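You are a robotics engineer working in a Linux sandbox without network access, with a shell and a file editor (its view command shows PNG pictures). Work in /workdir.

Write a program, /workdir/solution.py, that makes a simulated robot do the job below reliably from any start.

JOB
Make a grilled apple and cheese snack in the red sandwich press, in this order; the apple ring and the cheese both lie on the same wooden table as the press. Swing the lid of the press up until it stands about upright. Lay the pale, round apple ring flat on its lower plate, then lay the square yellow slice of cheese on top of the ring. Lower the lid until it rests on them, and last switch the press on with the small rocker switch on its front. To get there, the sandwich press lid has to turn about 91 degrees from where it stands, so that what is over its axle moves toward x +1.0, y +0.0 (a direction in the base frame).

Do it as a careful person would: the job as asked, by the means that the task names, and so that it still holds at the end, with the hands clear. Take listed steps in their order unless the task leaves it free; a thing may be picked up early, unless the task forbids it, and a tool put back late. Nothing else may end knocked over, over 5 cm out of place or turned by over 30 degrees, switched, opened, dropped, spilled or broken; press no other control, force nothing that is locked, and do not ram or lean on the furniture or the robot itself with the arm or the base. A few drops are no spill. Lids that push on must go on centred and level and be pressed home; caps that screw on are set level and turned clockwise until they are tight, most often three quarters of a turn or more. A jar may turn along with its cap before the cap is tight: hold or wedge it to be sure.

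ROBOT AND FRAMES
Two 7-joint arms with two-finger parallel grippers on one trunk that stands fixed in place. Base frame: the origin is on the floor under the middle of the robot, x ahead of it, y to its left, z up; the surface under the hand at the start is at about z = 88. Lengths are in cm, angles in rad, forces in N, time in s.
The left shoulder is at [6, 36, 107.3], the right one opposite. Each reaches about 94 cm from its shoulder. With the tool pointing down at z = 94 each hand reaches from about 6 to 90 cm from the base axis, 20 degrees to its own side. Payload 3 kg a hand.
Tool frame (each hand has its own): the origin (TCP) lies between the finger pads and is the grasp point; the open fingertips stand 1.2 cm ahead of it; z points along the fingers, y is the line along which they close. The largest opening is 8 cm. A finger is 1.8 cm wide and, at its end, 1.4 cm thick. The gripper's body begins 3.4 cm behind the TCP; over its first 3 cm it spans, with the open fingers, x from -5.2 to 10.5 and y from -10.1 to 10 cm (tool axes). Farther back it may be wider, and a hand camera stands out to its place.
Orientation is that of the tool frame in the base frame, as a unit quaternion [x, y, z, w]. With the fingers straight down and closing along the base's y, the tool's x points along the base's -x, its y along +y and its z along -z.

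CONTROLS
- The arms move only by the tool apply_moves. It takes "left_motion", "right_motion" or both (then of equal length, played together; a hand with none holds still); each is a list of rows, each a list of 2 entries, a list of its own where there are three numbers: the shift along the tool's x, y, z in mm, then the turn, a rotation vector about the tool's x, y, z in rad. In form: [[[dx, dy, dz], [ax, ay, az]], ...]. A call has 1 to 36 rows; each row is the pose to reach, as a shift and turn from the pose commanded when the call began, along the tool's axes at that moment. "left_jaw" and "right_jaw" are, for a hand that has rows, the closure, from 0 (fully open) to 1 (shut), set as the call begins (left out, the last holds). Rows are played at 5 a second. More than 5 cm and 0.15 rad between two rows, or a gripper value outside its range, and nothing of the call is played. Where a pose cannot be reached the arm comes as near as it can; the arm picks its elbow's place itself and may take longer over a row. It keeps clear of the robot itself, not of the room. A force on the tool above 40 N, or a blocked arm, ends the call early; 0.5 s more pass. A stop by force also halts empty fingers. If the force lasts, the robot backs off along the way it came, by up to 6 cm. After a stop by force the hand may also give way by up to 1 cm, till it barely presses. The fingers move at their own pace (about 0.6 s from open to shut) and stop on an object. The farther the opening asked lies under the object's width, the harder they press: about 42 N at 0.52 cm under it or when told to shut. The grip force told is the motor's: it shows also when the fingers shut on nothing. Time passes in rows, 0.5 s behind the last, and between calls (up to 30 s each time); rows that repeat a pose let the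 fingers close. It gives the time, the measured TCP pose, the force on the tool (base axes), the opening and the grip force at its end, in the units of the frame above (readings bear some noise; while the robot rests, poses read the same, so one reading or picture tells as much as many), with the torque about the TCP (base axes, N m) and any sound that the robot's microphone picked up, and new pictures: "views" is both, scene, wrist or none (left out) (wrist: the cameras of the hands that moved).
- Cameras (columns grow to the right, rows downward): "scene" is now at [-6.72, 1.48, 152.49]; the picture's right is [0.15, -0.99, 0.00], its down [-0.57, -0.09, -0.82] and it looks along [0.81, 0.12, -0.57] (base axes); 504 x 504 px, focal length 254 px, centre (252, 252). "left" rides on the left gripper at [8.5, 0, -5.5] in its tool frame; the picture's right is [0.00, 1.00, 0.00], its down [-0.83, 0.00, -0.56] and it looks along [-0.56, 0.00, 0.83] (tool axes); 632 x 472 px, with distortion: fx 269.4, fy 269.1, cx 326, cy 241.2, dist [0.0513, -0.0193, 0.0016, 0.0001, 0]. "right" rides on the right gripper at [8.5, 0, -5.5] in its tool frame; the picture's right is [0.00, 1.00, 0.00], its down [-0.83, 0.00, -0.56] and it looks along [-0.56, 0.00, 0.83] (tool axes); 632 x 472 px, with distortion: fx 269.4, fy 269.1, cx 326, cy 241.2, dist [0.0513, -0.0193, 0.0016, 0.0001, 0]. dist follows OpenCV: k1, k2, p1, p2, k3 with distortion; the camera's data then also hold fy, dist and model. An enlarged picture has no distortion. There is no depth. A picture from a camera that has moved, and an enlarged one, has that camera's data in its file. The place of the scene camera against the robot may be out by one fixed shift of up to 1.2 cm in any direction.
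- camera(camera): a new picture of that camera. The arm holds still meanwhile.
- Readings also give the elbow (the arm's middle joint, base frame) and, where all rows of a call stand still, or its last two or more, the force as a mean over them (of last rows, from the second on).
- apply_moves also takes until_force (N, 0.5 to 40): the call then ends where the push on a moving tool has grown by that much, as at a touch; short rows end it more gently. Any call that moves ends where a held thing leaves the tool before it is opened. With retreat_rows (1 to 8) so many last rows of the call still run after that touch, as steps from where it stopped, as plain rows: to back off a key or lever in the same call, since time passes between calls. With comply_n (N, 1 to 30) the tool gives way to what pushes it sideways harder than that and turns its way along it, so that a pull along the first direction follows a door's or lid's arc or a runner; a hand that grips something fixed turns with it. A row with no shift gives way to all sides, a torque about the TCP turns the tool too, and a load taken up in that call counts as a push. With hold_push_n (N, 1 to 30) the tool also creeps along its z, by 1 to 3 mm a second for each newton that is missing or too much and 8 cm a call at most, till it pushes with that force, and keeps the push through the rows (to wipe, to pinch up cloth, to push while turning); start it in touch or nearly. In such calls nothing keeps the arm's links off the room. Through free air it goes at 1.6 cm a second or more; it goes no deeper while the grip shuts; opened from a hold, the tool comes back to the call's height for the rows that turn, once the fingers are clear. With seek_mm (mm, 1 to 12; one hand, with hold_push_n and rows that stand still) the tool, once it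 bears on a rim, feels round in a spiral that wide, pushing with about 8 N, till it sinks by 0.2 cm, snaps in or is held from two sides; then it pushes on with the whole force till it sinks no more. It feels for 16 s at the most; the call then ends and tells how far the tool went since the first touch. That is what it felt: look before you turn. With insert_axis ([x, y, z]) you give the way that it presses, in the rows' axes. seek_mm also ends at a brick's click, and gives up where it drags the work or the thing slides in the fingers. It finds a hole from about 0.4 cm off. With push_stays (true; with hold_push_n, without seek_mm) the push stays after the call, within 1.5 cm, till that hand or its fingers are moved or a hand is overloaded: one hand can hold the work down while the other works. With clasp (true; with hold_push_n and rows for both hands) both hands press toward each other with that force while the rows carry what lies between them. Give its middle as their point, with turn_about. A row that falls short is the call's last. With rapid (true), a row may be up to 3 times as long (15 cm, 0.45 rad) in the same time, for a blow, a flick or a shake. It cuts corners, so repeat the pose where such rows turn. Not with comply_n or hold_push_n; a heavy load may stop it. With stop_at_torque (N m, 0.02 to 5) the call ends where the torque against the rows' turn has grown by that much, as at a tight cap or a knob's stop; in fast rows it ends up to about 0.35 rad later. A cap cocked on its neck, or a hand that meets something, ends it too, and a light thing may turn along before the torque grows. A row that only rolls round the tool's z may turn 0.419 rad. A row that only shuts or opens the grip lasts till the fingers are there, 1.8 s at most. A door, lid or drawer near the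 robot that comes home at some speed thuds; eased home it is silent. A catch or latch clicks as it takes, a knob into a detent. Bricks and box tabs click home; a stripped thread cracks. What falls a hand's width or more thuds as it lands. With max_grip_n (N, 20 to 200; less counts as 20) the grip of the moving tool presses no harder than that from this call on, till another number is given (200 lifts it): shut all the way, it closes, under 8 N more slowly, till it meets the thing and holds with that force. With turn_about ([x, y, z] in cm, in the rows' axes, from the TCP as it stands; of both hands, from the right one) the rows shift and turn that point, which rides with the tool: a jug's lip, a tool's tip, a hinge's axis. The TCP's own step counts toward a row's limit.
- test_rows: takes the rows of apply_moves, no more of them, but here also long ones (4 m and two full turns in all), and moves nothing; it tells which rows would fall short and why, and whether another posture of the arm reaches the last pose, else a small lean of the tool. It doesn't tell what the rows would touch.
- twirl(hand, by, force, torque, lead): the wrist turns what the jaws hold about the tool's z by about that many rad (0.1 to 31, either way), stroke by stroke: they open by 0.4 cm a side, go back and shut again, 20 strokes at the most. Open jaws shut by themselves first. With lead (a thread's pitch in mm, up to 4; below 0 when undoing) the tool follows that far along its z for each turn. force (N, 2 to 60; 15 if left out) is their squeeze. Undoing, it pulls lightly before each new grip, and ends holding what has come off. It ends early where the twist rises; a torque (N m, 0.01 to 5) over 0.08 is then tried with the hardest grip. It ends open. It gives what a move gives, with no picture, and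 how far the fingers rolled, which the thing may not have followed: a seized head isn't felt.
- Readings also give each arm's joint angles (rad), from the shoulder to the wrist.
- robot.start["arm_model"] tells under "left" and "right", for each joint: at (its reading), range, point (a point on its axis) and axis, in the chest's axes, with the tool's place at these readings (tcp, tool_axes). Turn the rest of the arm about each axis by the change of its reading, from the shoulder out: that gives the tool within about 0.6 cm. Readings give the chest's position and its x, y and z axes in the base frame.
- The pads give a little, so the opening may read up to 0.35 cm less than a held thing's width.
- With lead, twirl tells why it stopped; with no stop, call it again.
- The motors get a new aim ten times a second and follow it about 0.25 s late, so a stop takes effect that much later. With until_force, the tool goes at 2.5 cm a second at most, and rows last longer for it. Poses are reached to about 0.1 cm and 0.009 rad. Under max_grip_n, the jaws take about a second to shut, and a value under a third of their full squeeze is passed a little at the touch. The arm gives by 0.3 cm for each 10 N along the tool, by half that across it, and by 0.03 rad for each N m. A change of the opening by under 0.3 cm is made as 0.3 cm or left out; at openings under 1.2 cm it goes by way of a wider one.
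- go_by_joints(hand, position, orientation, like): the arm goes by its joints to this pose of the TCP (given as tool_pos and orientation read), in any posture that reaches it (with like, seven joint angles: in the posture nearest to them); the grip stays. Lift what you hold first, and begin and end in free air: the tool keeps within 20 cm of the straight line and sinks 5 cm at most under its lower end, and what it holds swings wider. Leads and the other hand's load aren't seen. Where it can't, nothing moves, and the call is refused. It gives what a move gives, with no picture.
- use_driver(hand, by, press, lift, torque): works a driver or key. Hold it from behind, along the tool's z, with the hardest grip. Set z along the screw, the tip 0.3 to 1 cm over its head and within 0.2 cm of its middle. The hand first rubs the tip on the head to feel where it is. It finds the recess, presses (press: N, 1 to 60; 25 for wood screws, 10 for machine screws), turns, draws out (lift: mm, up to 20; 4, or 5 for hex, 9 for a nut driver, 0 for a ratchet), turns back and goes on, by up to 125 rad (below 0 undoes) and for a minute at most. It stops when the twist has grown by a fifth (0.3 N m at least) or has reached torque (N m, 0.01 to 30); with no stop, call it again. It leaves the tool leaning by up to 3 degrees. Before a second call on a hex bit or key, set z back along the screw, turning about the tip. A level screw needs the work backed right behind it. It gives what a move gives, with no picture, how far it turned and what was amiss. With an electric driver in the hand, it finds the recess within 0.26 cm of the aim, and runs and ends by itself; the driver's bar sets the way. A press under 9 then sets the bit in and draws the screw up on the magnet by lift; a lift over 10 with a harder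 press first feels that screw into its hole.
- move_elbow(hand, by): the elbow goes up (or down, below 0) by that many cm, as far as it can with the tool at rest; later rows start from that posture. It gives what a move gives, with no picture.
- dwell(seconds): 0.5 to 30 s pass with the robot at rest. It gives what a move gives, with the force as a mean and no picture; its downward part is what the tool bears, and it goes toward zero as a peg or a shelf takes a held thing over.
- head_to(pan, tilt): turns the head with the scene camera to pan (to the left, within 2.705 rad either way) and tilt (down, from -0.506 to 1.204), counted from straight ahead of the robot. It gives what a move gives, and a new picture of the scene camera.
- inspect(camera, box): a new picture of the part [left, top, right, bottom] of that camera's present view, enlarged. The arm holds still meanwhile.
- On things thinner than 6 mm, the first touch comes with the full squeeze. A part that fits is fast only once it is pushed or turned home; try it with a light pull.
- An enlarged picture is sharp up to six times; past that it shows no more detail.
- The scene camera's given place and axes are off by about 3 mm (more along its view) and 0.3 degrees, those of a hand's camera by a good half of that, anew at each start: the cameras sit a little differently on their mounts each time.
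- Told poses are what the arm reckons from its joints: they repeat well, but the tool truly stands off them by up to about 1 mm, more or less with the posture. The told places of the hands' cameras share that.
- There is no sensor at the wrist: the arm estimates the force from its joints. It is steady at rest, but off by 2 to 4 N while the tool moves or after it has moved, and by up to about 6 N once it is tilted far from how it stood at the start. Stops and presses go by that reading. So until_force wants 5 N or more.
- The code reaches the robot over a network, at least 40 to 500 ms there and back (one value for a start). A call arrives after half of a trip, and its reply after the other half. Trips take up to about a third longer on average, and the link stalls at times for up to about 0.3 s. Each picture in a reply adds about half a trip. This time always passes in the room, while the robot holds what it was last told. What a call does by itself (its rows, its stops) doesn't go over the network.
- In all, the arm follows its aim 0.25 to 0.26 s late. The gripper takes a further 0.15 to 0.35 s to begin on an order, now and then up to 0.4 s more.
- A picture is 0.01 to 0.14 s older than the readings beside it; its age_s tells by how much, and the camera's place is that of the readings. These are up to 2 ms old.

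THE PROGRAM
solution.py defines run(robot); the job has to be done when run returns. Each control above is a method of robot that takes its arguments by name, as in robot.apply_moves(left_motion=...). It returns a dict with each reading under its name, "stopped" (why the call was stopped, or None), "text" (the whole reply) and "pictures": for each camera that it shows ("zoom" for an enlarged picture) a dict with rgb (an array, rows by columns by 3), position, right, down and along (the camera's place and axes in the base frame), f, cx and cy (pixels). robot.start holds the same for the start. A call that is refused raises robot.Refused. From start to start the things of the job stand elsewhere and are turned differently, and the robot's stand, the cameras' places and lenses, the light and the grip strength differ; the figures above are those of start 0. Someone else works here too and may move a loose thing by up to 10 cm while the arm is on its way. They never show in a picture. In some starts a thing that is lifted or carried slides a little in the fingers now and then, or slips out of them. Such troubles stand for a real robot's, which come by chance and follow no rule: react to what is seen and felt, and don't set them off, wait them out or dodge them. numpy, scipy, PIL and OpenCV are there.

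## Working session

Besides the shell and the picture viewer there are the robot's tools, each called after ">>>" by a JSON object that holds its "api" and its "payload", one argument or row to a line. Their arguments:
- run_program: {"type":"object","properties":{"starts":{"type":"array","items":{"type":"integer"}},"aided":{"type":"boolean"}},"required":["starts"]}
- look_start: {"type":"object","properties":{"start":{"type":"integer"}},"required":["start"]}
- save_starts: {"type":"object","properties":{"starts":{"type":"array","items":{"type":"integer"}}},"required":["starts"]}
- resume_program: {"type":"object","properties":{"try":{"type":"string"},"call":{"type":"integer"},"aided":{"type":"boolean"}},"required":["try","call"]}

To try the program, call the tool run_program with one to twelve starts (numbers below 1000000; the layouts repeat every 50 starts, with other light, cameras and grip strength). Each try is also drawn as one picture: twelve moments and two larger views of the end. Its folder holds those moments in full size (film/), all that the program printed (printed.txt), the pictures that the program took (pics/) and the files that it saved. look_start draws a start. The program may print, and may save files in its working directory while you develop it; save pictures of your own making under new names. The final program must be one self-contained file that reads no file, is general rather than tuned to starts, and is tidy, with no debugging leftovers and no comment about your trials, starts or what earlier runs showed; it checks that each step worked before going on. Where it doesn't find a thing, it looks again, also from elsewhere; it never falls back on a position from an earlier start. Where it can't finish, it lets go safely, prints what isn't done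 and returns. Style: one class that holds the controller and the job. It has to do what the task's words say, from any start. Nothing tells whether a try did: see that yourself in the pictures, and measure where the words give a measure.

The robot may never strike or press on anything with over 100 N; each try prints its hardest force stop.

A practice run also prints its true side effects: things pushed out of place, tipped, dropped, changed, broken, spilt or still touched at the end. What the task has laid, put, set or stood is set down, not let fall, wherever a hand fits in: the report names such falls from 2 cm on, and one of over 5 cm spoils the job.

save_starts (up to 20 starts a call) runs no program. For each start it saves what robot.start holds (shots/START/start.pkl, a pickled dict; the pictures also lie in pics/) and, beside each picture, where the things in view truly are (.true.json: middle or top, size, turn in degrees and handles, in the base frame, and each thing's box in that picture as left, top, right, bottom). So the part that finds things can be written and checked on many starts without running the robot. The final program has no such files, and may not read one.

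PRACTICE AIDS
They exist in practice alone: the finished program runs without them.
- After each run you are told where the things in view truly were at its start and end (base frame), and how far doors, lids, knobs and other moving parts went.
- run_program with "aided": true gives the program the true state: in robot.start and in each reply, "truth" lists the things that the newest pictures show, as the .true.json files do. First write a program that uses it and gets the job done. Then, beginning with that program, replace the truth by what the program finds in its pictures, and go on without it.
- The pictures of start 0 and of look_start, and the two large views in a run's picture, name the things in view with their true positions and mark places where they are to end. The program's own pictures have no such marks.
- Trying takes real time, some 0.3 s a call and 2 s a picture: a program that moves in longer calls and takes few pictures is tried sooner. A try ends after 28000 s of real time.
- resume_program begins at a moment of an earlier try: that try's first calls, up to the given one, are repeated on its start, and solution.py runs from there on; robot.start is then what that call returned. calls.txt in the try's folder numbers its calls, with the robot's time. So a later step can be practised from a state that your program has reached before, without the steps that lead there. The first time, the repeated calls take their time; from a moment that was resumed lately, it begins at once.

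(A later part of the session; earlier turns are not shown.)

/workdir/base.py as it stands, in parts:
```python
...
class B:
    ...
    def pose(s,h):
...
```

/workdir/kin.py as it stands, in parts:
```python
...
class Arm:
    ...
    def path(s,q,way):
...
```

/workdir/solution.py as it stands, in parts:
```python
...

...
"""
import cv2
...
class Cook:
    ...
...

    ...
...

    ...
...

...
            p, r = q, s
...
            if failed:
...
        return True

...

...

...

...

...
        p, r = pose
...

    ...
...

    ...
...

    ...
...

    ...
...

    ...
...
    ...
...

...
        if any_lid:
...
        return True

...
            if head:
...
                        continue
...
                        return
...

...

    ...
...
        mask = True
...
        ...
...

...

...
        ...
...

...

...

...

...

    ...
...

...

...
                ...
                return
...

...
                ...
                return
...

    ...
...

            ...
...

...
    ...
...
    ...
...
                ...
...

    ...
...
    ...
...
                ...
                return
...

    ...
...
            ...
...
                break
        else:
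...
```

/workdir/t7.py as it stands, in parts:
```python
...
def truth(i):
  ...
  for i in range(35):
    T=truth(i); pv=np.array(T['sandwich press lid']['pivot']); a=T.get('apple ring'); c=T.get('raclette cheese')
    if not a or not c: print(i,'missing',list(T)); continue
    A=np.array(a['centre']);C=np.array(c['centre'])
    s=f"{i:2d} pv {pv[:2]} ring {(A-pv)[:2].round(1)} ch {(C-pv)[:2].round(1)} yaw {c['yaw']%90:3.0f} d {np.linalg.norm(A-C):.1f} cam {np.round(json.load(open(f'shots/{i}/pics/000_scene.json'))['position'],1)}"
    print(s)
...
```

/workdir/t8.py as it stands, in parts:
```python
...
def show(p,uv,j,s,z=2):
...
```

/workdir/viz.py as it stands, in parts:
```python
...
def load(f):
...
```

View /workdir/v/a.png

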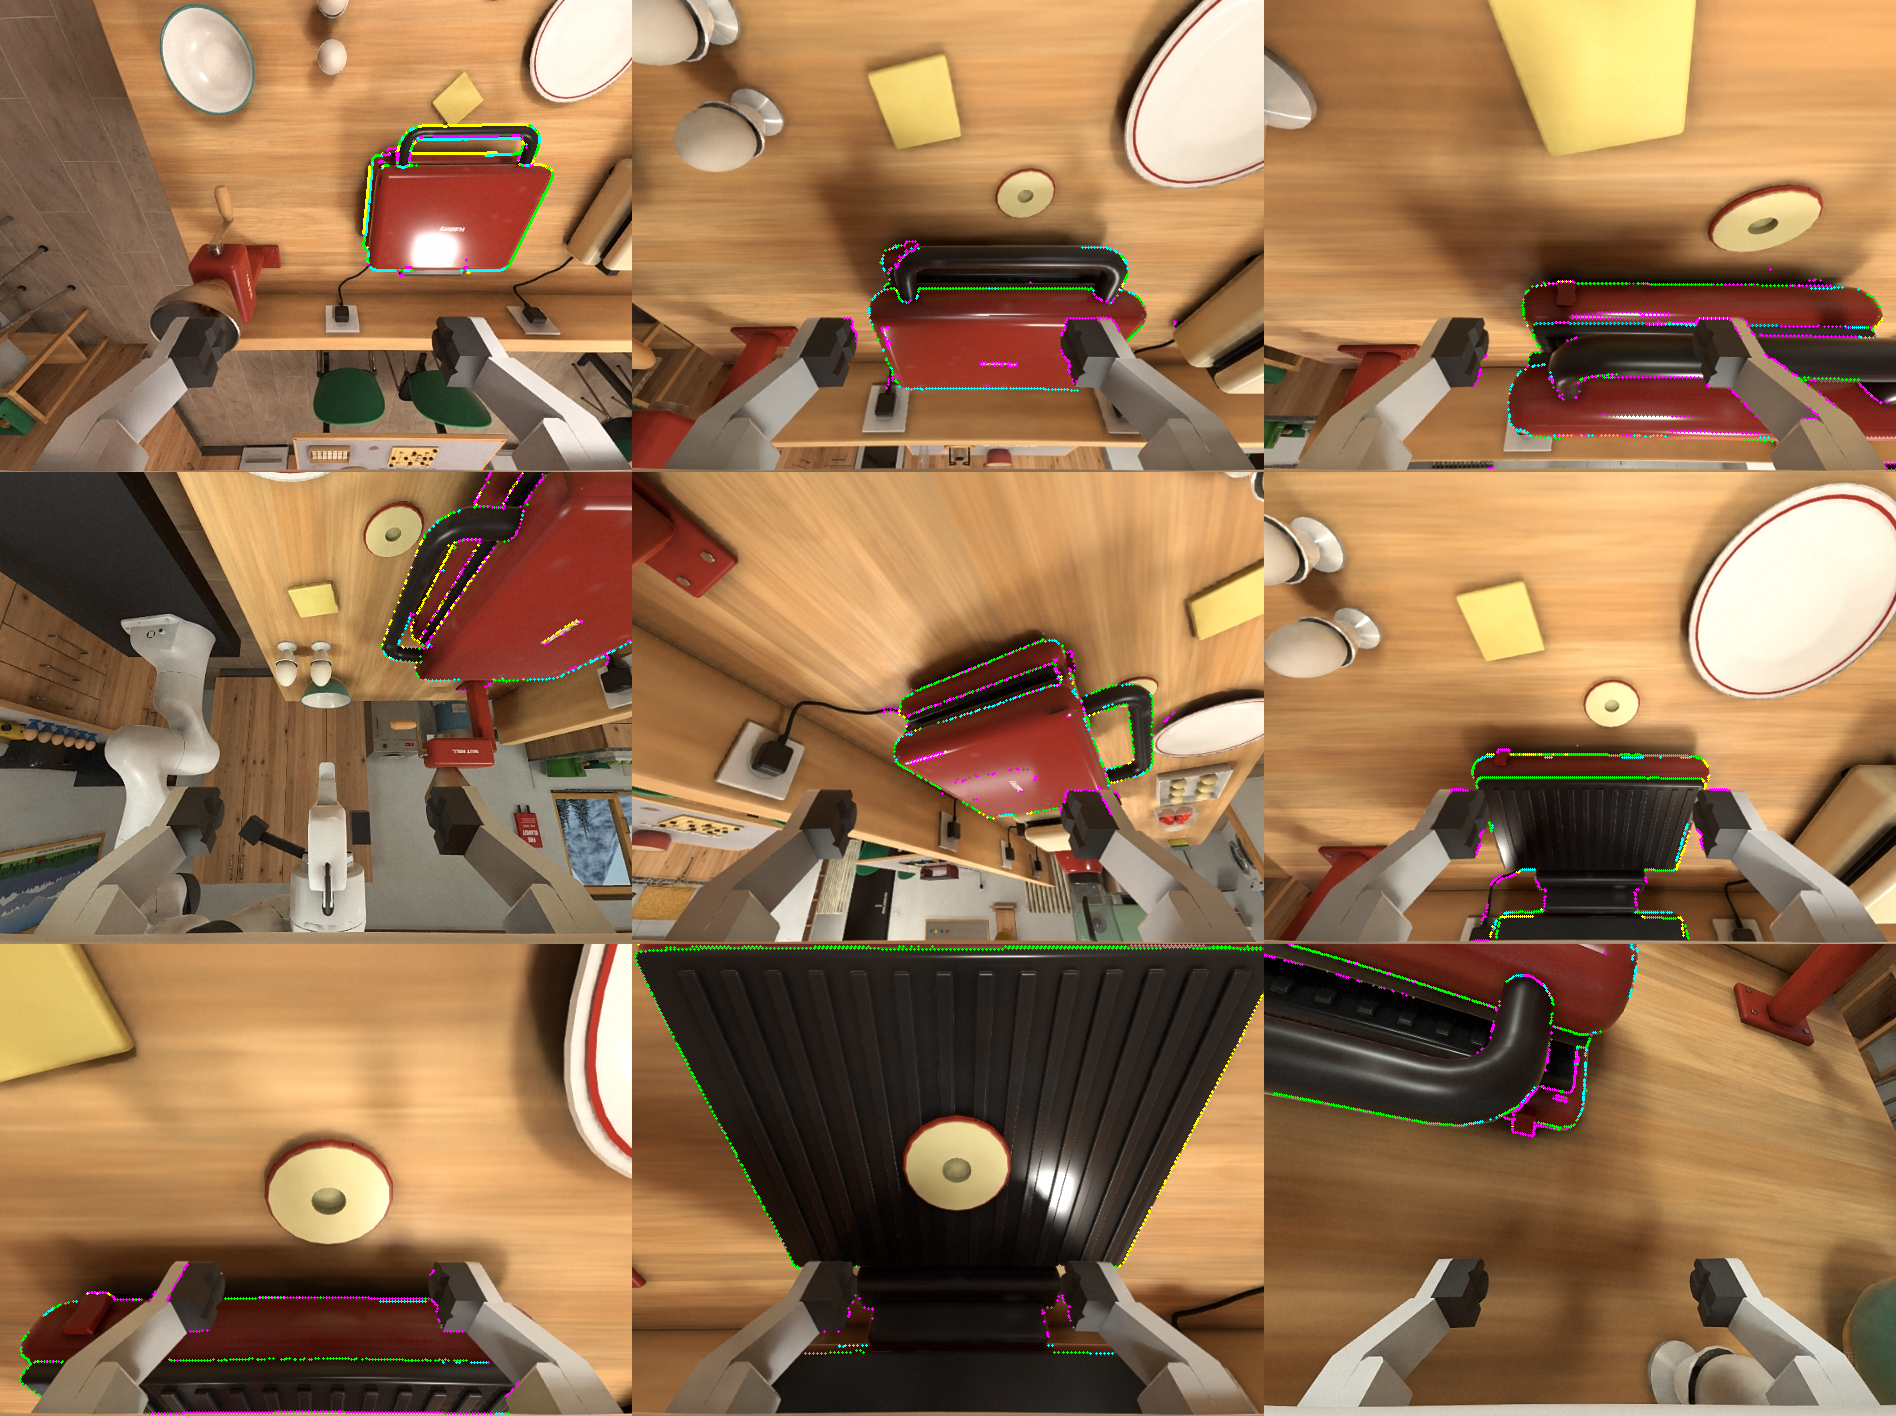

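```bash
cd /workdir; cat > main.py <<'EOF'
"""Grill an apple ring with cheese: open the press, stack the food, close it, switch it on.

Lengths are in cm, angles in degrees, forces in N. A pose is (position, rotation matrix).
The press frame has its origin on the floor under the middle of the hinge, x toward the back.
"""
import cv2
import numpy as np
from scipy.spatial.transform import Rotation

TABLE = 88.0
UP = np.array([0.0, 0.0, 1.0])
SIDE = {"left": 1, "right": -1}
SHOULDER = {"left": (6.0, 36.0), "right": (6.0, -36.0)}

# The press as rounded boxes: low corner, high corner, rounding, rides on the lid, is red.
PRESS = [
    ((-24.85, -14.85, 89.0), (-2.1, 14.85, 92.6), 1.65, False, True),     # base shell
    ((-23.65, -13.7, 92.4), (-3.25, 13.7, 93.55), 0.35, False, False),    # lower plate
    ((-24.85, -14.85, 95.55), (-2.1, 14.85, 100.05), 1.85, True, True),   # lid shell
    ((-23.65, -13.7, 94.8), (-3.25, 13.7, 95.8), 0.35, True, False),      # upper plate
    ((-31.1, -10.4, 95.5), (-29.0, 10.4, 97.6), 1.04, True, False),       # handle bar
    ((-30.0, 9.35, 95.85), (-23.0, 11.45, 97.95), 1.04, True, False),     # its two arms
    ((-30.0, -11.45, 95.85), (-23.0, -9.35, 97.95), 1.04, True, False),
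]
LOW, HIGH, ROUNDING, ON_LID, IS_RED = (np.array(column) for column in zip(*PRESS))
HINGE = np.array([0.0, 0.0, 95.1])
BAR = np.array([-30.05, 0.0, 96.55])
PLATE = np.array([-13.5, 0.0, 93.8])
ROCKER = np.array([-25.85, -11.0, 90.1])
LAMP = np.array([-25.0, -8.4, 90.8])
LID_UPRIGHT, LID_ON_FOOD = 100.0, 3.1

# Thickness, area of the yellow top, and the share of its bounding rectangle that this fills.
FOOD = {"apple ring": (0.6, 31.0, 0.79), "cheese": (0.9, 43.0, 0.97)}
GRASP_HEIGHT = 1.35

# The open hand in its tool frame, as boxes that reach back along the wrist.
HAND = np.array([
    ((-0.9, 4.0, -30), (0.9, 5.4, 1.2)), ((-0.9, -5.4, -30), (0.9, -4.0, 1.2)),
    ((-1.0, -6.7, -30), (1.0, 6.7, -1.2)), ((-1.85, -10.1, -30), (1.85, 10.1, -3.45)),
    ((-5.2, -2.0, -30), (3.2, 2.0, -4.4)), ((0.0, -1.3, -30), (10.6, 1.3, -4.8)),
])


class Cook:
    def __init__(self, robot):
        self.robot = robot
        self.state = robot.start
        self.aim = {hand: self.measured(hand) for hand in SIDE}
        self.press = None      # x and y of the hinge, yaw, lid angle
        self.wood = {}         # hue of the table, for each camera
        self.stack = None      # where the ring lies on the plate
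        self.busy = None       # the hand that is away from its parking place

    # ------------------------------------------------------------------ geometry

    @staticmethod
    def turn(axis, degrees):
        return Rotation.from_euler(axis, degrees, degrees=True).as_matrix()

    def pointing(self, pitch=90.0, yaw=0.0, roll=0.0):
        """Fingers `pitch` below level toward `yaw`; at no roll the camera is on the near side."""
        return self.turn("z", yaw) @ self.turn("y", pitch + 90) @ self.turn("z", roll)

    @staticmethod
    def backed(pose, distance):
        return pose[0] - distance * pose[1][:, 2], pose[1]

    @staticmethod
    def raised(pose, height):
        return pose[0] + height * UP, pose[1]

    @staticmethod
    def box_distance(points, low, high, rounding=0.0):
        out = np.abs(points - (low + high) / 2) - (high - low) / 2 + rounding
        inside = np.minimum(out.max(-1, keepdims=True), 0)
        return (np.linalg.norm(np.maximum(out, 0), axis=-1, keepdims=True) + inside - rounding)[..., 0]

    def on_press(self, point):
        return np.asarray(point, float) @ self.turn("z", self.press[2]).T + [*self.press[:2], 0]

    def press_distance(self, points, press):
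        """Signed distance of the points from each part of the press, as parts by points."""
        local = (points - [*press[:2], 0]) @ self.turn("z", press[2])
        local = np.where(ON_LID[:, None, None], (local - HINGE) @ self.turn("y", press[3]) + HINGE, local)
        return self.box_distance(local, LOW[:, None], HIGH[:, None], ROUNDING[:, None, None])

    # -------------------------------------------------------------------- motion

    def measured(self, hand):
        return (np.array(self.state[hand + "_tool_pos"], float),
                Rotation.from_quat(self.state[hand + "_orientation"]).as_matrix())

    def move(self, hand, *poses, step=4.0, hold=0, width=None, touching=False, **options):
        """Go through the poses, `step` cm a row. Tells whether the hand got there unstopped."""
        path, (p, r) = [], self.aim[hand]
        for q, s in poses:
            spin = Rotation.from_matrix(r.T @ s).as_rotvec()
            count = max(1, int(np.ceil(max(np.linalg.norm(q - p) / step, np.linalg.norm(spin) / 0.13))))
            path += [(p + (q - p) * k, r @ Rotation.from_rotvec(spin * k).as_matrix())
                     for k in np.arange(1, count + 1) / count]
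            p, r = q, s
        path += [(p, r)] * hold
        if width is not None:
            options[hand + "_jaw"] = 1 - width / 8
        for first in range(0, len(path), 36):
            (p, r), part = self.aim[hand], path[first:first + 36]
            rows = [[(10 * (q - p) @ r).tolist(), Rotation.from_matrix(r.T @ s).as_rotvec().tolist()]
                    for q, s in part]
            self.state = self.robot.apply_moves(**{hand + "_motion": rows}, **options)
            self.aim[hand] = part[-1]
            p, r = self.measured(hand)
            miss = np.linalg.norm(p - part[-1][0]) + 12 * Rotation.from_matrix(r.T @ part[-1][1]).magnitude()
            failed = bool(self.state["stopped"]) or miss > 2.0
            if failed or (miss > 0.4 and not touching):
                self.aim[hand] = p, r
            if failed:
                return False
        return True

    def travel(self, hand, *poses, **options):
        if not self.move(hand, *poses, **options):
            raise RuntimeError(f"the {hand} hand did not get through ({self.state['stopped'] or 'out of reach'})")

    def set_width(self, hand, width, **options):
        self.move(hand, self.aim[hand], width=width, hold=6, touching=True, **options)
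        return self.state[hand + "_grip_width"]

    def park(self, hand):
        """Up and out to its own side, with the camera on the table in front of the press."""
        place = np.array([34.0, 36.0 * SIDE[hand], 130.0])
        ahead = self.on_press([-32, -4, TABLE]) - place
        slant = np.degrees(np.arctan2(np.hypot(*ahead[:2]), -ahead[2]))
        facing = self.pointing(min(90, 110 - slant), np.degrees(np.arctan2(ahead[1], ahead[0])))
        p, r = self.aim[hand]
        above = np.array([min(p[0], place[0] + 20), p[1], max(p[2], 122)])
        self.travel(hand, (np.array([*p[:2], max(p[2], 110)]), r), (above, self.half_upright(r)),
                    (place, facing), width=8.0)
        self.busy = None

    def half_upright(self, rotation):
        """Halfway between a rotation and fingers down, so that wide turns unwind the way they came."""
        spin = Rotation.from_matrix(self.pointing().T @ rotation).as_rotvec()
        return self.pointing() @ Rotation.from_rotvec(spin / 2).as_matrix()

    def bring(self, hand, pose, width=8.0):
        """From the parking place to a pose over the table, coming down on it from above."""
        self.busy = hand
        p, r = pose
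        above = np.array([np.clip(p[0], 36, 54), p[1], max(p[2], 122)])
        self.travel(hand, (above, self.half_upright(r)), (np.array([*p[:2], max(p[2], 110)]), r), pose,
                    width=width, hold=2)

    # ------------------------------------------------------------------- cameras

    def look(self, camera):
        return dict(self.robot.camera(camera=camera)["pictures"][camera], camera=camera)

    @staticmethod
    def lens(picture):
        matrix = np.array([[picture["f"], 0, picture["cx"] - 0.5],
                           [0, picture.get("fy", picture["f"]), picture["cy"] - 0.5], [0, 0, 1]])
        axes = np.array([picture["right"], picture["down"], picture["along"]], float)
        return matrix, np.array(picture.get("dist", np.zeros(5)), float), axes

    def rays(self, picture, pixels):
        matrix, distortion, axes = self.lens(picture)
        flat = cv2.undistortPoints(pixels.reshape(-1, 1, 2), matrix, distortion)[:, 0]
        rays = np.c_[flat, np.ones(len(flat))] @ axes
        return rays / np.linalg.norm(rays, axis=1, keepdims=True)

    def colours(self, picture, points):
        """The colour that the picture shows at each point of a grid; black where out of view."""
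        matrix, (k1, k2, p1, p2, k3), axes = self.lens(picture)
        x, y, depth = np.moveaxis((points - picture["position"]) @ axes.T, -1, 0)
        x, y = x / np.maximum(depth, 1e-3), y / np.maximum(depth, 1e-3)
        r = np.minimum(x * x + y * y, 3.0)
        gain = 1 + r * (k1 + r * (k2 + r * k3))
        u = (x * gain + 2 * p1 * x * y + p2 * (r + 2 * x * x)) * matrix[0, 0] + matrix[0, 2]
        v = (y * gain + 2 * p2 * x * y + p1 * (r + 2 * y * y)) * matrix[1, 1] + matrix[1, 2]
        pixels = np.where((r < 3.0)[..., None], np.stack([u, v], -1), -9).astype(np.float32)
        smooth = cv2.GaussianBlur(picture["rgb"].astype(np.float32), (0, 0), 0.8)
        return cv2.remap(smooth, pixels, None, cv2.INTER_LINEAR)

    @staticmethod
    def grid(centre, radius, cell):
        """A level square of points around the centre, x along the columns and y along the rows."""
        ticks = np.arange(-radius, radius + cell / 2, cell)
        return np.stack([*np.meshgrid(ticks, ticks), np.zeros((len(ticks),) * 2)], -1) + centre

    @staticmethod
    def red(colours):
        r, g, b = np.moveaxis(colours, -1, 0)
        return (r > 30) & (g < 0.58 * r) & (g - b < 0.28 * (r - b))

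    def learn_wood(self, picture):
        """Note the table's colour in this camera, against which food and crockery stand out."""
        colours = self.colours(picture, self.grid(self.on_press([-38, -8, TABLE]), 14, 0.5)).reshape(-1, 3)
        r, g, b = colours[(colours[:, 0] > 60) & (colours[:, 0] < 250)].T
        if len(r) > 300:
            self.wood[picture["camera"]] = np.median((g - b) / np.maximum(r - b, 1)), np.median(1 - b / r)

    # ----------------------------------------------------------- finding the press

    def outline_rays(self, picture, press):
        """Sight lines along red or black edges near the press: origin, direction, outward, is red."""
        image = cv2.GaussianBlur(picture["rgb"].astype(np.float32), (0, 0), 0.8)
        gx, gy = cv2.Sobel(image, -1, 1, 0), cv2.Sobel(image, -1, 0, 1)
        v, u = np.nonzero(cv2.Canny(gx.astype(np.int16), gy.astype(np.int16), 25, 50, L2gradient=True))
        pixels = np.c_[u, v].astype(float)
        middle = np.array([*press[:2], 0]) + self.turn("z", press[2]) @ [-13, 0, 103] - picture["position"]
        near = np.flatnonzero(np.linalg.norm(np.cross(middle, self.rays(picture, pixels)), axis=1) < 31)
        near = near[::1 + len(near) // 12000]
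        pixels, v, u = pixels[near], v[near], u[near]
        strength = np.hypot(gx, gy)
        channel = strength[v, u].argmax(1)
        normal = np.c_[gx[v, u, channel], gy[v, u, channel]] / strength[v, u, channel][:, None]

        def at(field, offset):
            return cv2.remap(field, (pixels + offset * normal)[None].astype(np.float32), None, cv2.INTER_LINEAR)[0]

        before, peak, after = (at(strength.max(2), offset) for offset in (-1, 0, 1))
        shift = (before - after) / np.minimum(2 * (before - 2 * peak + after), -1e-6)
        pixels += normal * np.clip(shift, -0.7, 0.7)[:, None]
        rays = self.rays(picture, pixels)
        outward = np.cross(self.rays(picture, pixels + normal[:, ::-1] * [1, -1]), rays)
        outward /= np.linalg.norm(outward, axis=1, keepdims=True)
        outward *= np.sign(((self.rays(picture, pixels + normal) - rays) * outward).sum(1, keepdims=True))
        found = []
        for sign in (1, -1):
            inner, outer = at(image, -2.5 * sign), at(image, 2.5 * sign)
            warmth = inner[:, 0] - inner[:, 1]
            red = self.red(inner) & ~self.red(outer)
            black = ((inner[:, 0] < 110) & (warmth < 22) & (outer[:, 0] > inner[:, 0] + 15)
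                     & (outer[:, 0] - outer[:, 1] > warmth + 12))
            origin = np.broadcast_to(picture["position"], rays.shape)
            found.append(np.c_[origin, rays, sign * outward, red][red | black])
        found = np.concatenate(found)
        return found[::1 + len(found) // 1000]

    def outline_misfit(self, lines, press):
        """By how much each sight line misses grazing the press, where, and on which part."""
        origin, ray, outward, red = lines[:, :3], lines[:, 3:6], lines[:, 6:9], lines[:, 9] > 0
        depth = np.full((len(PRESS), len(lines), 1), 64.0)
        for stride in 32 / 2.0 ** np.arange(11):
            points = origin + ray * depth
            slope = self.press_distance(points + 0.01 * ray, press) - self.press_distance(points, press)
            depth -= stride * np.sign(slope)[..., None]
        miss = self.press_distance(points, press)
        points = points + outward * (1 - miss)[..., None]
        fits = (IS_RED[:, None] == red) & (self.press_distance(points, press) > 0.8)
        miss = np.where(fits, miss, 50.0)
        index = np.abs(miss).argmin(0), np.arange(len(lines))
        return miss[index], points[index], index

    def fit_press(self, pictures, guess, tolerances=(1, 0.6, 0.4, 0.25, 0.2, 0.15, 0.15), any_lid=False):
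        """Shift the model until its outline lies on the pictures' edges; keep it if enough do."""
        press = np.array(guess, float)
        lines = np.concatenate([self.outline_rays(picture, press) for picture in pictures])
        if len(lines) < 100:
            return False
        if any_lid:
            press[3] = max(range(0, 101, 4), key=lambda lid: np.exp(
                -self.outline_misfit(lines[::3], [*press[:3], lid])[0] ** 2).sum())
        for tolerance in tolerances:
            miss, points, index = self.outline_misfit(lines, press)
            weight = 1 / (1 + (miss / tolerance) ** 2) ** 2
            here = self.press_distance(points, press)[index]
            slopes = np.array([self.press_distance(points, press + nudge)[index] - here
                               for nudge in 0.01 * np.eye(4)]) / 0.01
            press -= np.linalg.solve(slopes * weight @ slopes.T + 0.3 * np.eye(4), slopes * weight @ miss)
        close = np.abs(miss) < 0.35
        self.quality = close.mean(), (close & ON_LID[index[0]]).sum() / len(lines), len(lines)
        if close.mean() < 0.2:
            return False
        self.press = press
        return True

    def find_press(self):
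        """The shut press is the one red patch of its size; the hand cameras then fix its pose."""
        for head in (None, (0.0, 0.7), (0.5, 0.7), (-0.5, 0.7)):
            if head:
                self.robot.head_to(pan=head[0], tilt=head[1])
            hands = [self.look(hand) for hand in SIDE]
            for picture in [self.look("scene")] + hands:
                grid = self.grid([65, 0, 98.5], 60, 0.5)
                mask = self.red(self.colours(picture, grid)).astype(np.uint8)
                for contour in cv2.findContours(mask, cv2.RETR_EXTERNAL, cv2.CHAIN_APPROX_SIMPLE)[0]:
                    centre, size, angle = cv2.minAreaRect(contour)
                    if not 450 < cv2.contourArea(contour) / 4 < 1100 or max(size) / 2 > 42:
                        continue
                    yaw = (angle + 45) % 90 - 45
                    hinge = grid[0, 0] + [centre[0] / 2, centre[1] / 2, 0] + self.turn("z", yaw) @ [13.5, 0, 0]
                    if self.fit_press(hands, [*hinge[:2], yaw, 0], (3, 2, 2, 1.5, 1, 1, 0.6, 0.4, 0.3, 0.2)):
                        return
        raise RuntimeError("the sandwich press was not found")

    def survey(self):
        """With both hands parked, look from all sides and bring the press's pose up to date."""
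        if self.busy:
            self.park(self.busy)
        pictures = [self.look(camera) for camera in ("left", "right", "scene")]
        if not (self.fit_press(pictures[:2], self.press, any_lid=True)
                or self.fit_press(pictures[:2], self.press, (6, 5, 4, 3, 2, 2, 1.5, 1, 0.6, 0.4, 0.2))):
            self.find_press()
        for picture in pictures:
            self.learn_wood(picture)
        return pictures

    # ------------------------------------------------------------ finding the food

    def spot(self, picture, name, centre, radius):
        """Look for a piece that lies flat at the centre's height. Gives its foot point and yaw."""
        thickness, area, fill = FOOD[name]
        cell = 0.08 if radius < 15 else 0.2
        grid = self.grid(centre, radius, cell)
        hue = self.wood[picture["camera"]][0]
        mask = True
        for height in (thickness,) if name == "apple ring" else (0.1, thickness - 0.1):
            r, g, b = np.moveaxis(self.colours(picture, grid + height * UP), -1, 0)
            mask = mask & (g - b - hue * (r - b) > 0.028 * (r + 40)) & (r - b > 0.12 * r) & (r > 50)
        mask = cv2.morphologyEx(mask.astype(np.uint8), cv2.MORPH_OPEN, np.ones((3, 3), np.uint8))
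        best, least = None, 1.0
        for contour in cv2.findContours(mask, cv2.RETR_EXTERNAL, cv2.CHAIN_APPROX_SIMPLE)[0]:
            hull = cv2.convexHull(contour)
            middle, size, yaw = cv2.minAreaRect(hull)
            if min(size) * cell < 4:
                continue
            covered = cv2.contourArea(hull)
            error = np.linalg.norm([np.log(covered * cell ** 2 / area) / 0.35, np.log(size[0] / size[1]) / 0.3,
                                    (covered / size[0] / size[1] - fill) / 0.11,
                                    (1 - cv2.contourArea(contour) / covered) / 0.3])
            if error < least:
                best, least = (grid[0, 0] + [middle[0] * cell, middle[1] * cell, 0], yaw), error
        self.least = least
        return best

    def spot_anywhere(self, pictures, name):
        """Look for a piece on the lower plate, then on the table."""
        for picture in pictures:
            found = self.spot(picture, name, self.on_press(PLATE), 12)
            if found:
                return found
        for picture in pictures:
            found = self.spot(picture, name, self.on_press([-30, -4, TABLE]), 42)
            if found:
                return found
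        return None

    def search(self, pictures, name):
        """Find a piece in the pictures, or else by looking closer from above."""
        found = self.spot_anywhere(pictures, name)
        for x, y in ((-34, 0), (-34, -20), (-34, 20), (-20, 0), (-44, 0), (-20, -20), (-20, 20)):
            if found:
                break
            place = self.on_press([x, y, 114])
            hand = "left" if place[1] > 0 else "right"
            self.bring(hand, (place, self.pointing()))
            found = self.spot_anywhere([self.look(hand)], name)
            self.park(hand)
        if not found:
            raise RuntimeError(f"the {name} was not found")
        return found

    def obstacles(self, pictures, centre, other):
        """The top points of what stands around a piece: the press, crockery and the other piece."""
        grid = self.grid(centre, 14, 0.5)
        top = np.zeros(grid.shape[:2])
        for height in np.arange(0.75, 14, 0.5):
            layer = grid + height * UP
            pale, bare = 0, False
            for picture in pictures:
                r, g, b = np.moveaxis(self.colours(picture, layer), -1, 0)
                saturation = (r - b) / np.maximum(r, 1) / self.wood[picture["camera"]][1]
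                pale = pale + ((saturation < 0.7) & (r > 110))
                bare = bare | ((saturation > 0.85) & (r > 60) & (g > 0.6 * r))
            solid = (pale >= 2) & ~bare & (np.linalg.norm(grid - centre, axis=-1) > 4.5)
            solid |= self.press_distance(layer.reshape(-1, 3), self.press).min(0).reshape(top.shape) < 0
            top[solid] = centre[2] + height + 0.25
        if other is not None:
            beside = np.linalg.norm((grid - other)[..., :2], axis=-1) < 4.0
            top[beside] = np.maximum(top[beside], other[2] + 0.9)
        return np.c_[grid[top > 0][:, :2], top[top > 0]]

    def choose_grasp(self, name, centre, yaw, obstacles):
        """The hand's yaw and its offset along the piece that leave the most room."""
        if name == "cheese":
            options = [((yaw + quarter + 180) % 360 - 180 + skew, offset, 0.04 * abs(skew) + 0.25 * abs(offset))
                       for quarter in (0, 90, 180, 270) for skew in (0, -7, 7, -13, 13)
                       for offset in (0, -1, 1, -1.8, 1.8)]
        else:
            options = [(angle, 0, 0) for angle in range(-120, 121, 10)]

        def room(angle, offset):
            local = (obstacles - centre - GRASP_HEIGHT * UP) @ self.pointing(yaw=angle) - [offset, 0, 0]
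            return self.box_distance(local, HAND[:, :1], HAND[:, 1:]).min(initial=2.0)

        angle, offset, _ = max((option for option in options if abs(option[0]) <= 120),
                               key=lambda o: room(*o[:2]) - o[2] - 0.004 * abs(o[0]))
        self.room = room(angle, offset)
        return angle, offset

    # ------------------------------------------------------------------- the lid

    def handle_pose(self, hand, lid):
        """The fingers across the handle bar, with the camera outward, at this angle of the lid."""
        bar = HINGE + self.turn("y", lid) @ (BAR - HINGE + [0, 5.5 * SIDE[hand], 0])
        facing = self.pointing(np.interp(lid, [40, 100], [55, 30]), self.press[2], 90 * SIDE[hand])
        return self.backed((self.on_press(bar), facing), -0.2)

    def swing_lid(self, goal):
        """Take the handle loosely, so that it can turn in the fingers, and lead it to the goal."""
        hand = "left" if self.press[1] > -1 else "right"
        self.bring(hand, self.backed(self.handle_pose(hand, self.press[3]), 11), width=4.2)
        if not self.fit_press([self.look(hand)], self.press):
            return
        start = np.clip(self.press[3], 0, LID_UPRIGHT)
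        grasp = self.handle_pose(hand, start)
        self.travel(hand, self.backed(grasp, 4))
        reached = self.move(hand, grasp, step=0.5, until_force=10, touching=True)
        if reached and 1.6 < self.set_width(hand, 0.0, max_grip_n=20) < 2.8:
            self.set_width(hand, 2.65)
            last = goal if goal > start else goal + 6
            eased = start + (last - start) * (1 - np.cos(np.linspace(0, np.pi, 36))) / 2
            led = self.move(hand, *[self.handle_pose(hand, lid) for lid in eased], touching=True)
            if led and goal < start:
                self.move(hand, self.handle_pose(hand, goal - 2.3), step=0.25, width=3.6, touching=True)
        self.set_width(hand, 4.4)
        self.travel(hand, self.backed(self.aim[hand], 11), step=2)

    def open_lid(self):
        for _ in range(3):
            self.swing_lid(LID_UPRIGHT)
            self.survey()
            if self.press[3] > 85:
                return
        raise RuntimeError("the lid does not stay up")

    def close_lid(self):
        for _ in range(3):
            self.swing_lid(LID_ON_FOOD)
            self.survey()
            if self.press[3] < LID_ON_FOOD + 2:
                return
        raise RuntimeError("the lid does not come down on the food")

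    # ------------------------------------------------------------------ the food

    def pick(self, name):
        """Take a piece by its edges, looking again on the way down. Gives the hand, or None."""
        pictures = self.survey()
        centre, yaw = self.search(pictures, name)
        other = self.spot_anywhere(pictures, next(key for key in FOOD if key != name))
        obstacles = self.obstacles(pictures, centre, other[0] if other else None)
        hand = min(SIDE, key=lambda h: max(np.linalg.norm(place[:2] - SHOULDER[h])
                                           for place in (centre, self.on_press(PLATE))))
        angle, offset = self.choose_grasp(name, centre, yaw, obstacles)

        def grasp(height):
            facing = self.pointing(yaw=angle)
            return centre + offset * facing[:, 0] + (GRASP_HEIGHT + height) * UP, facing

        self.bring(hand, grasp(11))
        for height in (3.0, 0.0):
            seen = self.spot(self.look(hand), name, centre, 8)
            if not seen or np.linalg.norm(seen[0] - centre) > 2.0:
                return None
            centre = seen[0]
            if height:
                angle, offset = self.choose_grasp(name, *seen, obstacles)
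                self.travel(hand, grasp(11))
            if not self.move(hand, grasp(max(height, 1.5)), grasp(height), step=1, hold=2, until_force=8):
                return None
        if name == "cheese":
            self.set_width(hand, 0.0, max_grip_n=20)
        else:
            self.set_width(hand, 6.1, max_grip_n=20)
        if self.state[hand + "_grip_force"] < 2 or self.state[hand + "_grip_width"] < 5:
            self.set_width(hand, 8.0)
            return None
        return hand

    def in_hand(self, hand, name):
        """Where the held piece's foot point is, seen from the tool, or None if it is gone."""
        p, r = self.measured(hand)
        seen = self.spot(self.look(hand), name, p - GRASP_HEIGHT * UP, 7)
        return None if seen is None else (seen[0] - p) @ r

    def put(self, hand, name, goal):
        """Carry the held piece over the goal and set it down there."""
        facing = self.pointing(yaw=self.press[2])
        p, r = self.aim[hand]
        over = goal + (GRASP_HEIGHT + 2.0) * UP
        carried = self.move(hand, (np.array([*p[:2], over[2]]), r), (over, facing), step=2, hold=2)
        held = self.in_hand(hand, name) if carried else None
        if held is not None:
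            self.move(hand, (goal - facing @ held + 0.08 * UP, facing), step=0.4, hold=2, until_force=6)
        self.set_width(hand, 8.0)
        self.travel(hand, self.raised(self.aim[hand], 9), step=2, hold=2)

    def lay(self, name, goal, tolerance):
        for _ in range(6):
            hand = self.pick(name)
            if hand is None:
                continue
            self.put(hand, name, goal)
            seen = self.spot(self.look(hand), name, goal, 8)
            if seen and np.linalg.norm(seen[0] - goal) < tolerance:
                return seen[0]
        raise RuntimeError(f"the {name} could not be laid in its place")

    def lay_ring(self):
        self.stack = self.lay("apple ring", self.on_press(PLATE), 2.5)

    def lay_cheese(self):
        self.lay("cheese", self.stack + FOOD["apple ring"][0] * UP, 1.2)
        self.survey()

    # ---------------------------------------------------------------- the switch

    def lamp_lit(self, hand):
        self.bring(hand, (self.on_press([-40, LAMP[1], 102]), self.pointing(yaw=self.press[2])))
        picture = self.look(hand)
        self.fit_press([picture], self.press)
        y, z = np.meshgrid(np.arange(-2, 2.01, 0.1), np.arange(-0.5, 0.51, 0.1))
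        white = self.colours(picture, self.on_press(LAMP + np.stack([0 * y, y, z], -1))).min(-1)
        self.glow = white[:, 12:29].max(), np.median(white, axis=1).max()
        return white[:, 12:29].max() > np.median(white, axis=1).max() + 80

    def push_rocker(self, depth):
        """With one fingertip, from under the handle, press the rocker's lower half."""
        def tip(ahead):
            return (self.on_press(ROCKER + [ahead - 1.13, -4.36, 1.45]),
                    self.pointing(32, self.press[2] - 8, 160))

        self.bring("left", self.backed(tip(-1), 10))
        self.fit_press([self.look("left")], self.press)
        if self.move("left", self.backed(tip(-1), 10), tip(-1), step=1, hold=1, until_force=8):
            self.move("left", tip(depth), step=0.2, hold=2, touching=True)
        self.travel("left", tip(-1), self.backed(tip(-1), 10), step=1.5)

    def switch_on(self):
        for depth in (0.7, 1.0, 1.4):
            self.push_rocker(depth)
            if self.lamp_lit("left"):
                return
        raise RuntimeError("the press's lamp did not light")

    # ------------------------------------------------------------------- the job

    def get_ready(self):
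        self.find_press()
        for hand in SIDE:
            self.park(hand)
        self.survey()

    def cook(self):
        steps = [("find the press", self.get_ready), ("open the lid", self.open_lid),
                 ("lay the apple ring on the plate", self.lay_ring), ("lay the cheese on the ring", self.lay_cheese),
                 ("lower the lid", self.close_lid), ("switch the press on", self.switch_on)]
        for number, (_, step) in enumerate(steps):
            try:
                step()
            except (RuntimeError, self.robot.Refused) as trouble:
                print(f"Stopped: {trouble}. Not done: {'; '.join(name for name, _ in steps[number:])}.")
                break
        else:
            print("The snack is in the press and the press is on.")
        if self.busy:
            self.park(self.busy)


def run(robot):
    Cook(robot).cook()
EOF
cat > dbg.py <<'EOF'


# ---- development logging only
import pickle, time
class _Proxy:
    def __init__(s,r): s.r=r; s.start=r.start; s.Refused=r.Refused; s.n=0; s.T={}; s.log=[]; s.note(r.start)
    def note(s,o):
        for t in o.get('truth') or []: s.T[t['name']]=t
    def __getattr__(s,k):
        def f(**kw):
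            o=getattr(s.r,k)(**kw); s.n+=1; s.note(o)
            if k=='apply_moves':
                for h in SIDE:
                    if h+'_motion' in kw:
                        print(f"#{s.n} t={o['time']:.0f} {h[0]} n={len(kw[h+'_motion'])} {o[h+'_tool_pos']} F{o[h+'_contact_force']} w={o[h+'_grip_width']} g={o[h+'_grip_force']} q={np.round(o[h+'_joint angles'],1).tolist()}",
                              'STOP '+str(o['stopped']) if o['stopped'] else '', ' '.join(l for l in o['text'].split('\n') if 'sound' in l or 'heard' in l or 'short' in l))
            return o
        return f
def _wrap(name,show):
    g=getattr(Cook,name)
    def f(self,*a,**k):
        t=time.process_time(); o=g(self,*a,**k); m=show(self,o,*a,**k)
        if m: print('   >',name,m,'(%.1fs)'%(time.process_time()-t))
        return o
    setattr(Cook,name,f)
_r=lambda x:np.round(np.array(x,float),2).tolist()
def _fit(c,o,pics,*a,**k):
    l=c.robot.T.get('sandwich press lid'); tr=[*l['pivot'][:2],np.degrees(np.arctan2(-l['axis'][0],l['axis'][1])),l['now']] if l else None
    c.robot.log.append(('fit',[p.get('n') for p in pics],tr))
    return f"{o} {[p['camera'][0] for p in pics]} {_r(c.press) if c.press is not None else None} err {_r(c.press-tr) if tr and c.press is not None else None} q {_r(getattr(c,'quality',0))}"
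def _spot(c,o,pic,name,centre,radius):
    t=c.robot.T.get('apple ring' if name=='apple ring' else 'raclette cheese')
    c.robot.log.append(('spot',pic.get('n'),name,centre,radius,t,dict(c.wood)))
    if o is None: return None if radius==12 else f"{name} {pic['camera']} r{radius} NONE true {t and t['centre']}"
    return f"{name} {pic['camera']} r{radius} {_r(o[0])} e={c.least:.2f}"+(f" err {_r(o[0]+[0,0,FOOD[name][0]/2]-t['centre'])} dyaw {(o[1]-t['yaw']+45)%90-45:.0f}" if t else '')
def _look(c,o,cam): o['n']=c.robot.n
_wrap('fit_press',_fit); _wrap('spot',_spot); _wrap('look',_look)
_wrap('choose_grasp',lambda c,o,*a:f"{_r(o)} room {c.room:.2f} n={len(a[-1])}")
_wrap('lamp_lit',lambda c,o,*a:f"{o} {_r(c.glow)} true {c.robot.T.get('sandwich press switch',{}).get('now')}")
def run(robot):
    p=_Proxy(robot)
    try: Cook(p).cook()
    finally: pickle.dump(p.log,open('log.pkl','wb'))
EOF
cat main.py dbg.py > solution.py
cat > t10.py <<'EOF'
import pickle,numpy as np,time,sys
from main import *
from t7 import truth
class Fake:
    Refused=KeyError
    def __init__(s,i): s.start=pickle.load(open(f'shots/{i}/start.pkl','rb'))
    def camera(s,camera): return s.start
    def head_to(s,**k): print('head')
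if __name__=='__main__':
  for i in range(35):
    c=Cook(Fake(i)); T=truth(i); t=time.time(); c.find_press(); pv=T['sandwich press lid']['pivot']
    pics=[c.look(k) for k in('left','right','scene')]
    for p in pics: c.learn_wood(p)
    s=f"{i:2d} {(c.press-[pv[0],pv[1],0,0]).round(2)} q{np.round(c.quality,2)[:2]} {time.time()-t:.1f}s"
    for n,m in(('apple ring',)*2,('cheese','raclette cheese')):
        s+=' | '
        for p in pics:
            o=c.spot(p,n,c.on_press([-30,-4,TABLE]),42)
            s+=' --   ' if o is None else ' %.1f/%.1f'%(np.linalg.norm((o[0]-T[m]['centre'])[:2]),c.least)
    print(s)
EOF
python3 t10.py
```

```text
 0 [-0.17 -0.   -0.06  0.53] q[0.31 0.22] 1.2s |  0.2/0.5 0.1/0.6 1.0/0.4 |  0.1/0.2 0.2/0.2 0.9/0.4
 1 [-0.11 -0.06 -0.29  0.48] q[0.36 0.26] 0.5s |  --    0.3/0.5 0.6/0.2 |  0.2/0.2 0.2/0.3 0.7/0.4
 2 [-0.05 -0.06 -0.2   0.06] q[0.36 0.27] 0.5s |  0.2/0.5 0.3/0.5 0.8/0.5 |  0.3/0.3 0.2/0.3 0.7/0.5
 3 [ 0.13 -0.09 -0.15  0.37] q[0.41 0.31] 0.5s |  --    19.7/0.7 0.4/0.2 |  --    --    0.2/0.6
 4 [-0.    0.1  -0.04 -0.44] q[0.4  0.29] 0.5s |  --    --    1.5/0.2 |  0.2/0.3 0.1/0.2 2.0/0.7
 5 [0.1  0.04 0.01 0.02] q[0.36 0.3 ] 0.5s |  --    --    0.7/0.5 |  0.2/0.3 0.1/0.3 0.7/0.5
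 6 [ 0.3  -0.12  0.04  1.09] q[0.27 0.16] 1.3s |  0.7/0.4 0.1/0.4 0.5/0.3 |  --    0.2/0.4 0.9/0.8
 7 [ 0.   -0.19 -0.19 -0.31] q[0.29 0.2 ] 0.6s |  0.1/0.4 0.4/0.5 1.2/0.3 |  0.1/0.3 0.3/0.3 1.3/0.6
 8 [-0.05  0.23 -0.03 -0.3 ] q[0.34 0.28] 0.6s |  0.3/0.2 0.2/0.2 1.1/0.6 |  0.3/0.2 --    0.6/0.4
 9 [ 0.05  0.   -0.19  0.17] q[0.21 0.17] 0.5s |  0.2/0.4 0.6/0.4 1.3/0.3 |  --    --    1.6/0.7
10 [-0.08 -0.15 -0.07  0.55] q[0.34 0.25] 1.3s |  0.2/0.4 0.0/0.5 0.8/0.5 |  0.3/0.5 0.1/0.6 1.1/0.7
11 [-0.24  0.13 -0.    0.4 ] q[0.33 0.25] 0.6s |  0.2/0.4 0.4/0.7 0.7/0.2 |  0.1/0.6 --    1.1/0.8
12 [-0.31  0.05 -0.16 -0.07] q[0.37 0.26] 1.1s |  0.2/0.4 0.3/0.3 0.5/0.5 |  0.2/0.3 0.3/0.3 0.7/0.5
13 [-0.17 -0.1  -0.25  0.54] q[0.32 0.25] 0.6s |  0.1/0.2 0.1/0.3 0.8/0.4 |  0.1/0.4 0.2/0.4 1.1/0.6
14 [ 0.21 -0.25 -0.07  0.68] q[0.32 0.23] 1.2s |  0.4/0.4 0.3/0.4 0.5/0.6 |  0.5/0.4 0.4/0.3 0.6/0.4
15 [ 0.2  -0.03 -0.16  0.1 ] q[0.39 0.27] 0.6s |  0.1/0.4 20.1/0.7 0.4/0.2 |  0.1/0.6 --    0.8/0.7
16 [ 0.02 -0.07 -0.12  0.2 ] q[0.33 0.25] 0.5s |  0.1/0.5 0.2/0.4 1.2/0.4 |  0.1/0.4 0.1/0.5 1.4/0.8
17 [-0.06 -0.06 -0.3   0.14] q[0.3  0.21] 0.6s |  0.3/0.6 0.2/0.6 1.2/0.5 |  0.3/0.4 0.1/0.3 0.9/0.6
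18 [ 0.01 -0.11 -0.05  0.38] q[0.3  0.23] 0.6s |  0.4/0.4 0.4/0.3 1.2/0.4 |  0.1/0.3 0.3/0.4 1.1/0.5
19 [ 0.13  0.17 -0.05 -0.22] q[0.37 0.3 ] 0.6s |  0.1/0.4 0.1/0.4 0.5/0.3 |  0.3/0.3 0.3/0.4 0.7/0.6
20 [-0.32 -0.38  0.06  0.45] q[0.35 0.27] 0.5s |  0.7/0.5 0.5/0.5 1.3/0.3 |  0.5/0.3 0.4/0.2 0.9/0.5
21 [ 0.14  0.08  0.12 -0.58] q[0.31 0.24] 0.6s |  0.1/0.4 0.5/0.4 1.3/0.4 |  0.2/0.6 0.5/0.3 1.0/0.7
22 [ 0.09  0.08 -0.13 -0.61] q[0.34 0.24] 0.5s |  0.3/0.4 0.1/0.4 1.3/0.3 |  0.4/0.3 0.2/0.3 1.4/0.5
23 [-0.42 -0.14 -0.41 -0.53] q[0.27 0.19] 0.6s |  0.3/0.4 0.3/0.4 0.9/0.1 |  0.3/0.6 0.4/0.7 0.9/0.5
24 [ 0.13  0.02 -0.26  0.16] q[0.33 0.25] 1.1s |  --    --    0.4/0.3 |  --    0.3/0.8 0.3/0.7
25 [ 0.11  0.09 -0.06  0.36] q[0.34 0.26] 0.6s |  0.2/0.4 0.3/0.4 0.7/0.3 |  0.1/0.3 0.3/0.3 0.8/0.3
26 [-0.15  0.07 -0.01  0.62] q[0.35 0.28] 1.1s |  0.3/0.3 0.1/0.4 0.7/0.5 |  --    --    0.7/0.4
27 [ 0.11  0.23 -0.02  0.02] q[0.35 0.27] 0.6s |  --    0.5/0.3 0.8/0.5 |  0.2/0.4 0.5/0.4 0.9/0.6
28 [ 0.11  0.16 -0.02 -0.1 ] q[0.3  0.21] 0.6s |  0.3/0.5 0.0/0.4 1.0/0.3 |  0.3/0.2 0.1/0.4 1.0/0.5
29 [ 0.25 -0.02 -0.08 -0.75] q[0.35 0.25] 1.3s |  0.4/0.5 0.2/0.4 0.8/0.4 |  0.4/0.2 0.1/0.4 0.6/0.4
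30 [-0.1  -0.27 -0.03  0.95] q[0.4  0.31] 0.5s |  0.4/0.5 0.1/0.4 0.8/0.3 |  0.3/0.4 --    0.9/0.5
31 [-0.17 -0.1  -0.11  0.58] q[0.33 0.22] 0.6s |  0.2/0.4 0.2/0.4 1.1/0.5 |  0.5/0.3 0.3/0.5 0.8/0.6
32 [ 0.02 -0.24 -0.01  1.3 ] q[0.33 0.24] 0.6s |  0.6/0.7 0.2/0.6 0.8/0.4 |  0.6/0.4 0.3/0.2 0.9/0.4
33 [ 0.08  0.08 -0.21  0.3 ] q[0.31 0.24] 1.3s |  --    0.2/0.4 0.2/0.4 |  0.3/0.4 0.2/0.3 0.4/0.6
34 [ 0.12 -0.07 -0.16  0.11] q[0.34 0.25] 1.2s |  0.1/0.2 0.2/0.4 1.0/0.2 |  0.1/0.5 0.2/0.3 0.8/0.5
```

```bash
cd /workdir; python3 - <<'EOF'
s=open('main.py').read()
old=s[s.index("            covered = cv2.contourArea(hull)\n"):s.index("        self.least = least")]
new='''            covered = cv2.contourArea(hull)
            error = np.linalg.norm([np.log(covered * cell ** 2 / area) / 0.35, np.log(size[0] / size[1]) / 0.3,
                                    (covered / size[0] / size[1] - fill) / 0.11,
                                    (1 - cv2.contourArea(contour) / covered) / 0.3])
            foot = grid[0, 0] + [middle[0] * cell, middle[1] * cell, 0]
            out = np.linalg.norm(grid - foot, axis=-1)
            self.hole = np.median(g[out < 0.7]) / (np.median(g[abs(out - 1.4) < 0.25]) + 1)
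            holed = self.hole < 0.93
            if error < least and holed == (name == "apple ring"):
                best, least = (foot, yaw), error
                self.besthole = self.hole
'''
s=s.replace(old,new); open('main.py','w').write(s)
s=open('t10.py').read().replace("' %.1f/%.1f'%(np.linalg.norm((o[0]-T[m]['centre'])[:2]),c.least)","' %.1f/%.2f'%(np.linalg.norm((o[0]-T[m]['centre'])[:2]),c.besthole)"); open('t10.py','w').write(s)
s=open('dbg.py').read().replace("e={c.least:.2f}","e={c.least:.2f} h={c.besthole:.2f}"); open('dbg.py','w').write(s)
EOF
python3 t10.py | cut -d'|' -f2,3; cat main.py dbg.py > solution.py
```

```text
  0.2/0.69 0.1/0.71 1.0/0.87 |  0.1/1.01 0.2/1.00 0.9/1.00
  --    0.3/0.69 0.6/0.72 |  0.2/1.00 0.2/1.00 0.7/1.00
  0.2/0.68 0.3/0.72 0.8/0.90 |  0.3/1.00 0.2/0.99 0.7/0.99
  --    --    --    |  --    --    0.2/1.00
  --    --    1.5/0.78 |  0.2/1.00 0.1/1.00 2.0/1.00
  --    --    0.7/0.90 |  0.2/1.02 0.1/1.02 0.7/1.00
  0.7/0.69 0.1/0.76 0.5/0.92 |  --    0.2/0.99 0.9/0.98
  0.1/0.69 0.4/0.71 1.2/0.92 |  0.1/1.02 0.3/1.02 1.3/1.00
  0.3/0.72 0.2/0.73 1.1/0.90 |  0.3/0.99 --    0.6/1.00
  0.2/0.69 0.6/0.67 1.3/0.93 |  --    --    1.6/1.00
  0.2/0.73 0.0/0.74 0.8/0.72 |  0.3/0.99 0.1/0.99 1.1/1.00
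  0.2/0.74 0.4/0.77 0.7/0.92 |  0.1/0.99 --    1.1/1.00
  0.2/0.72 0.3/0.79 0.5/0.77 |  0.2/0.99 0.3/0.99 0.7/1.00
  0.1/0.72 0.1/0.72 0.8/0.75 |  0.1/1.00 0.2/0.99 1.1/0.99
  0.4/0.73 0.3/0.68 0.5/0.70 |  0.5/0.99 0.4/0.99 0.6/1.00
  0.1/0.68 --    0.4/0.92 |  0.1/0.99 --    0.8/0.99
  0.1/0.73 0.2/0.74 --    |  0.1/1.01 0.1/1.01 1.4/1.00
  0.3/0.73 0.2/0.65 1.2/0.88 |  0.3/1.00 0.1/0.99 0.9/1.00
  0.4/0.69 0.4/0.73 1.2/0.87 |  0.1/0.99 0.3/0.99 1.1/0.99
  0.1/0.65 0.1/0.71 --    |  0.3/1.01 0.3/0.99 0.7/0.99
  0.7/0.71 0.5/0.71 1.3/0.86 |  0.5/1.00 0.4/1.00 0.9/0.99
  0.1/0.74 0.5/0.72 1.3/0.92 |  0.2/0.99 0.5/0.99 1.0/0.99
  0.3/0.68 0.1/0.67 --    |  0.4/0.99 0.2/0.98 1.4/1.00
  0.3/0.72 0.3/0.72 0.9/0.88 |  0.3/1.00 0.4/0.99 0.9/1.00
  --    --    0.4/0.92 |  --    0.3/1.00 0.3/1.00
  0.2/0.65 0.3/0.68 0.7/0.65 |  0.1/1.01 0.3/1.01 0.8/1.01
  0.3/0.70 0.1/0.73 0.7/0.92 |  --    --    0.7/1.00
  --    0.5/0.69 --    |  0.2/1.00 0.5/0.99 0.9/1.00
  0.3/0.67 0.0/0.77 --    |  0.3/1.00 0.1/0.99 1.0/1.00
  0.4/0.77 0.2/0.72 0.8/0.91 |  0.4/1.00 0.1/1.00 0.6/0.99
  0.4/0.76 0.1/0.69 --    |  0.3/1.00 --    0.9/1.00
  0.2/0.64 0.2/0.72 1.1/0.87 |  0.5/1.00 0.3/1.00 0.8/1.01
  0.6/0.75 0.2/0.66 0.8/0.92 |  0.6/0.98 0.3/0.97 0.9/1.00
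  --    0.2/0.72 --    |  0.3/0.99 0.2/1.00 0.4/0.99
  0.1/0.67 0.2/0.64 1.0/0.92 |  0.1/0.99 0.2/1.00 0.8/0.99
```

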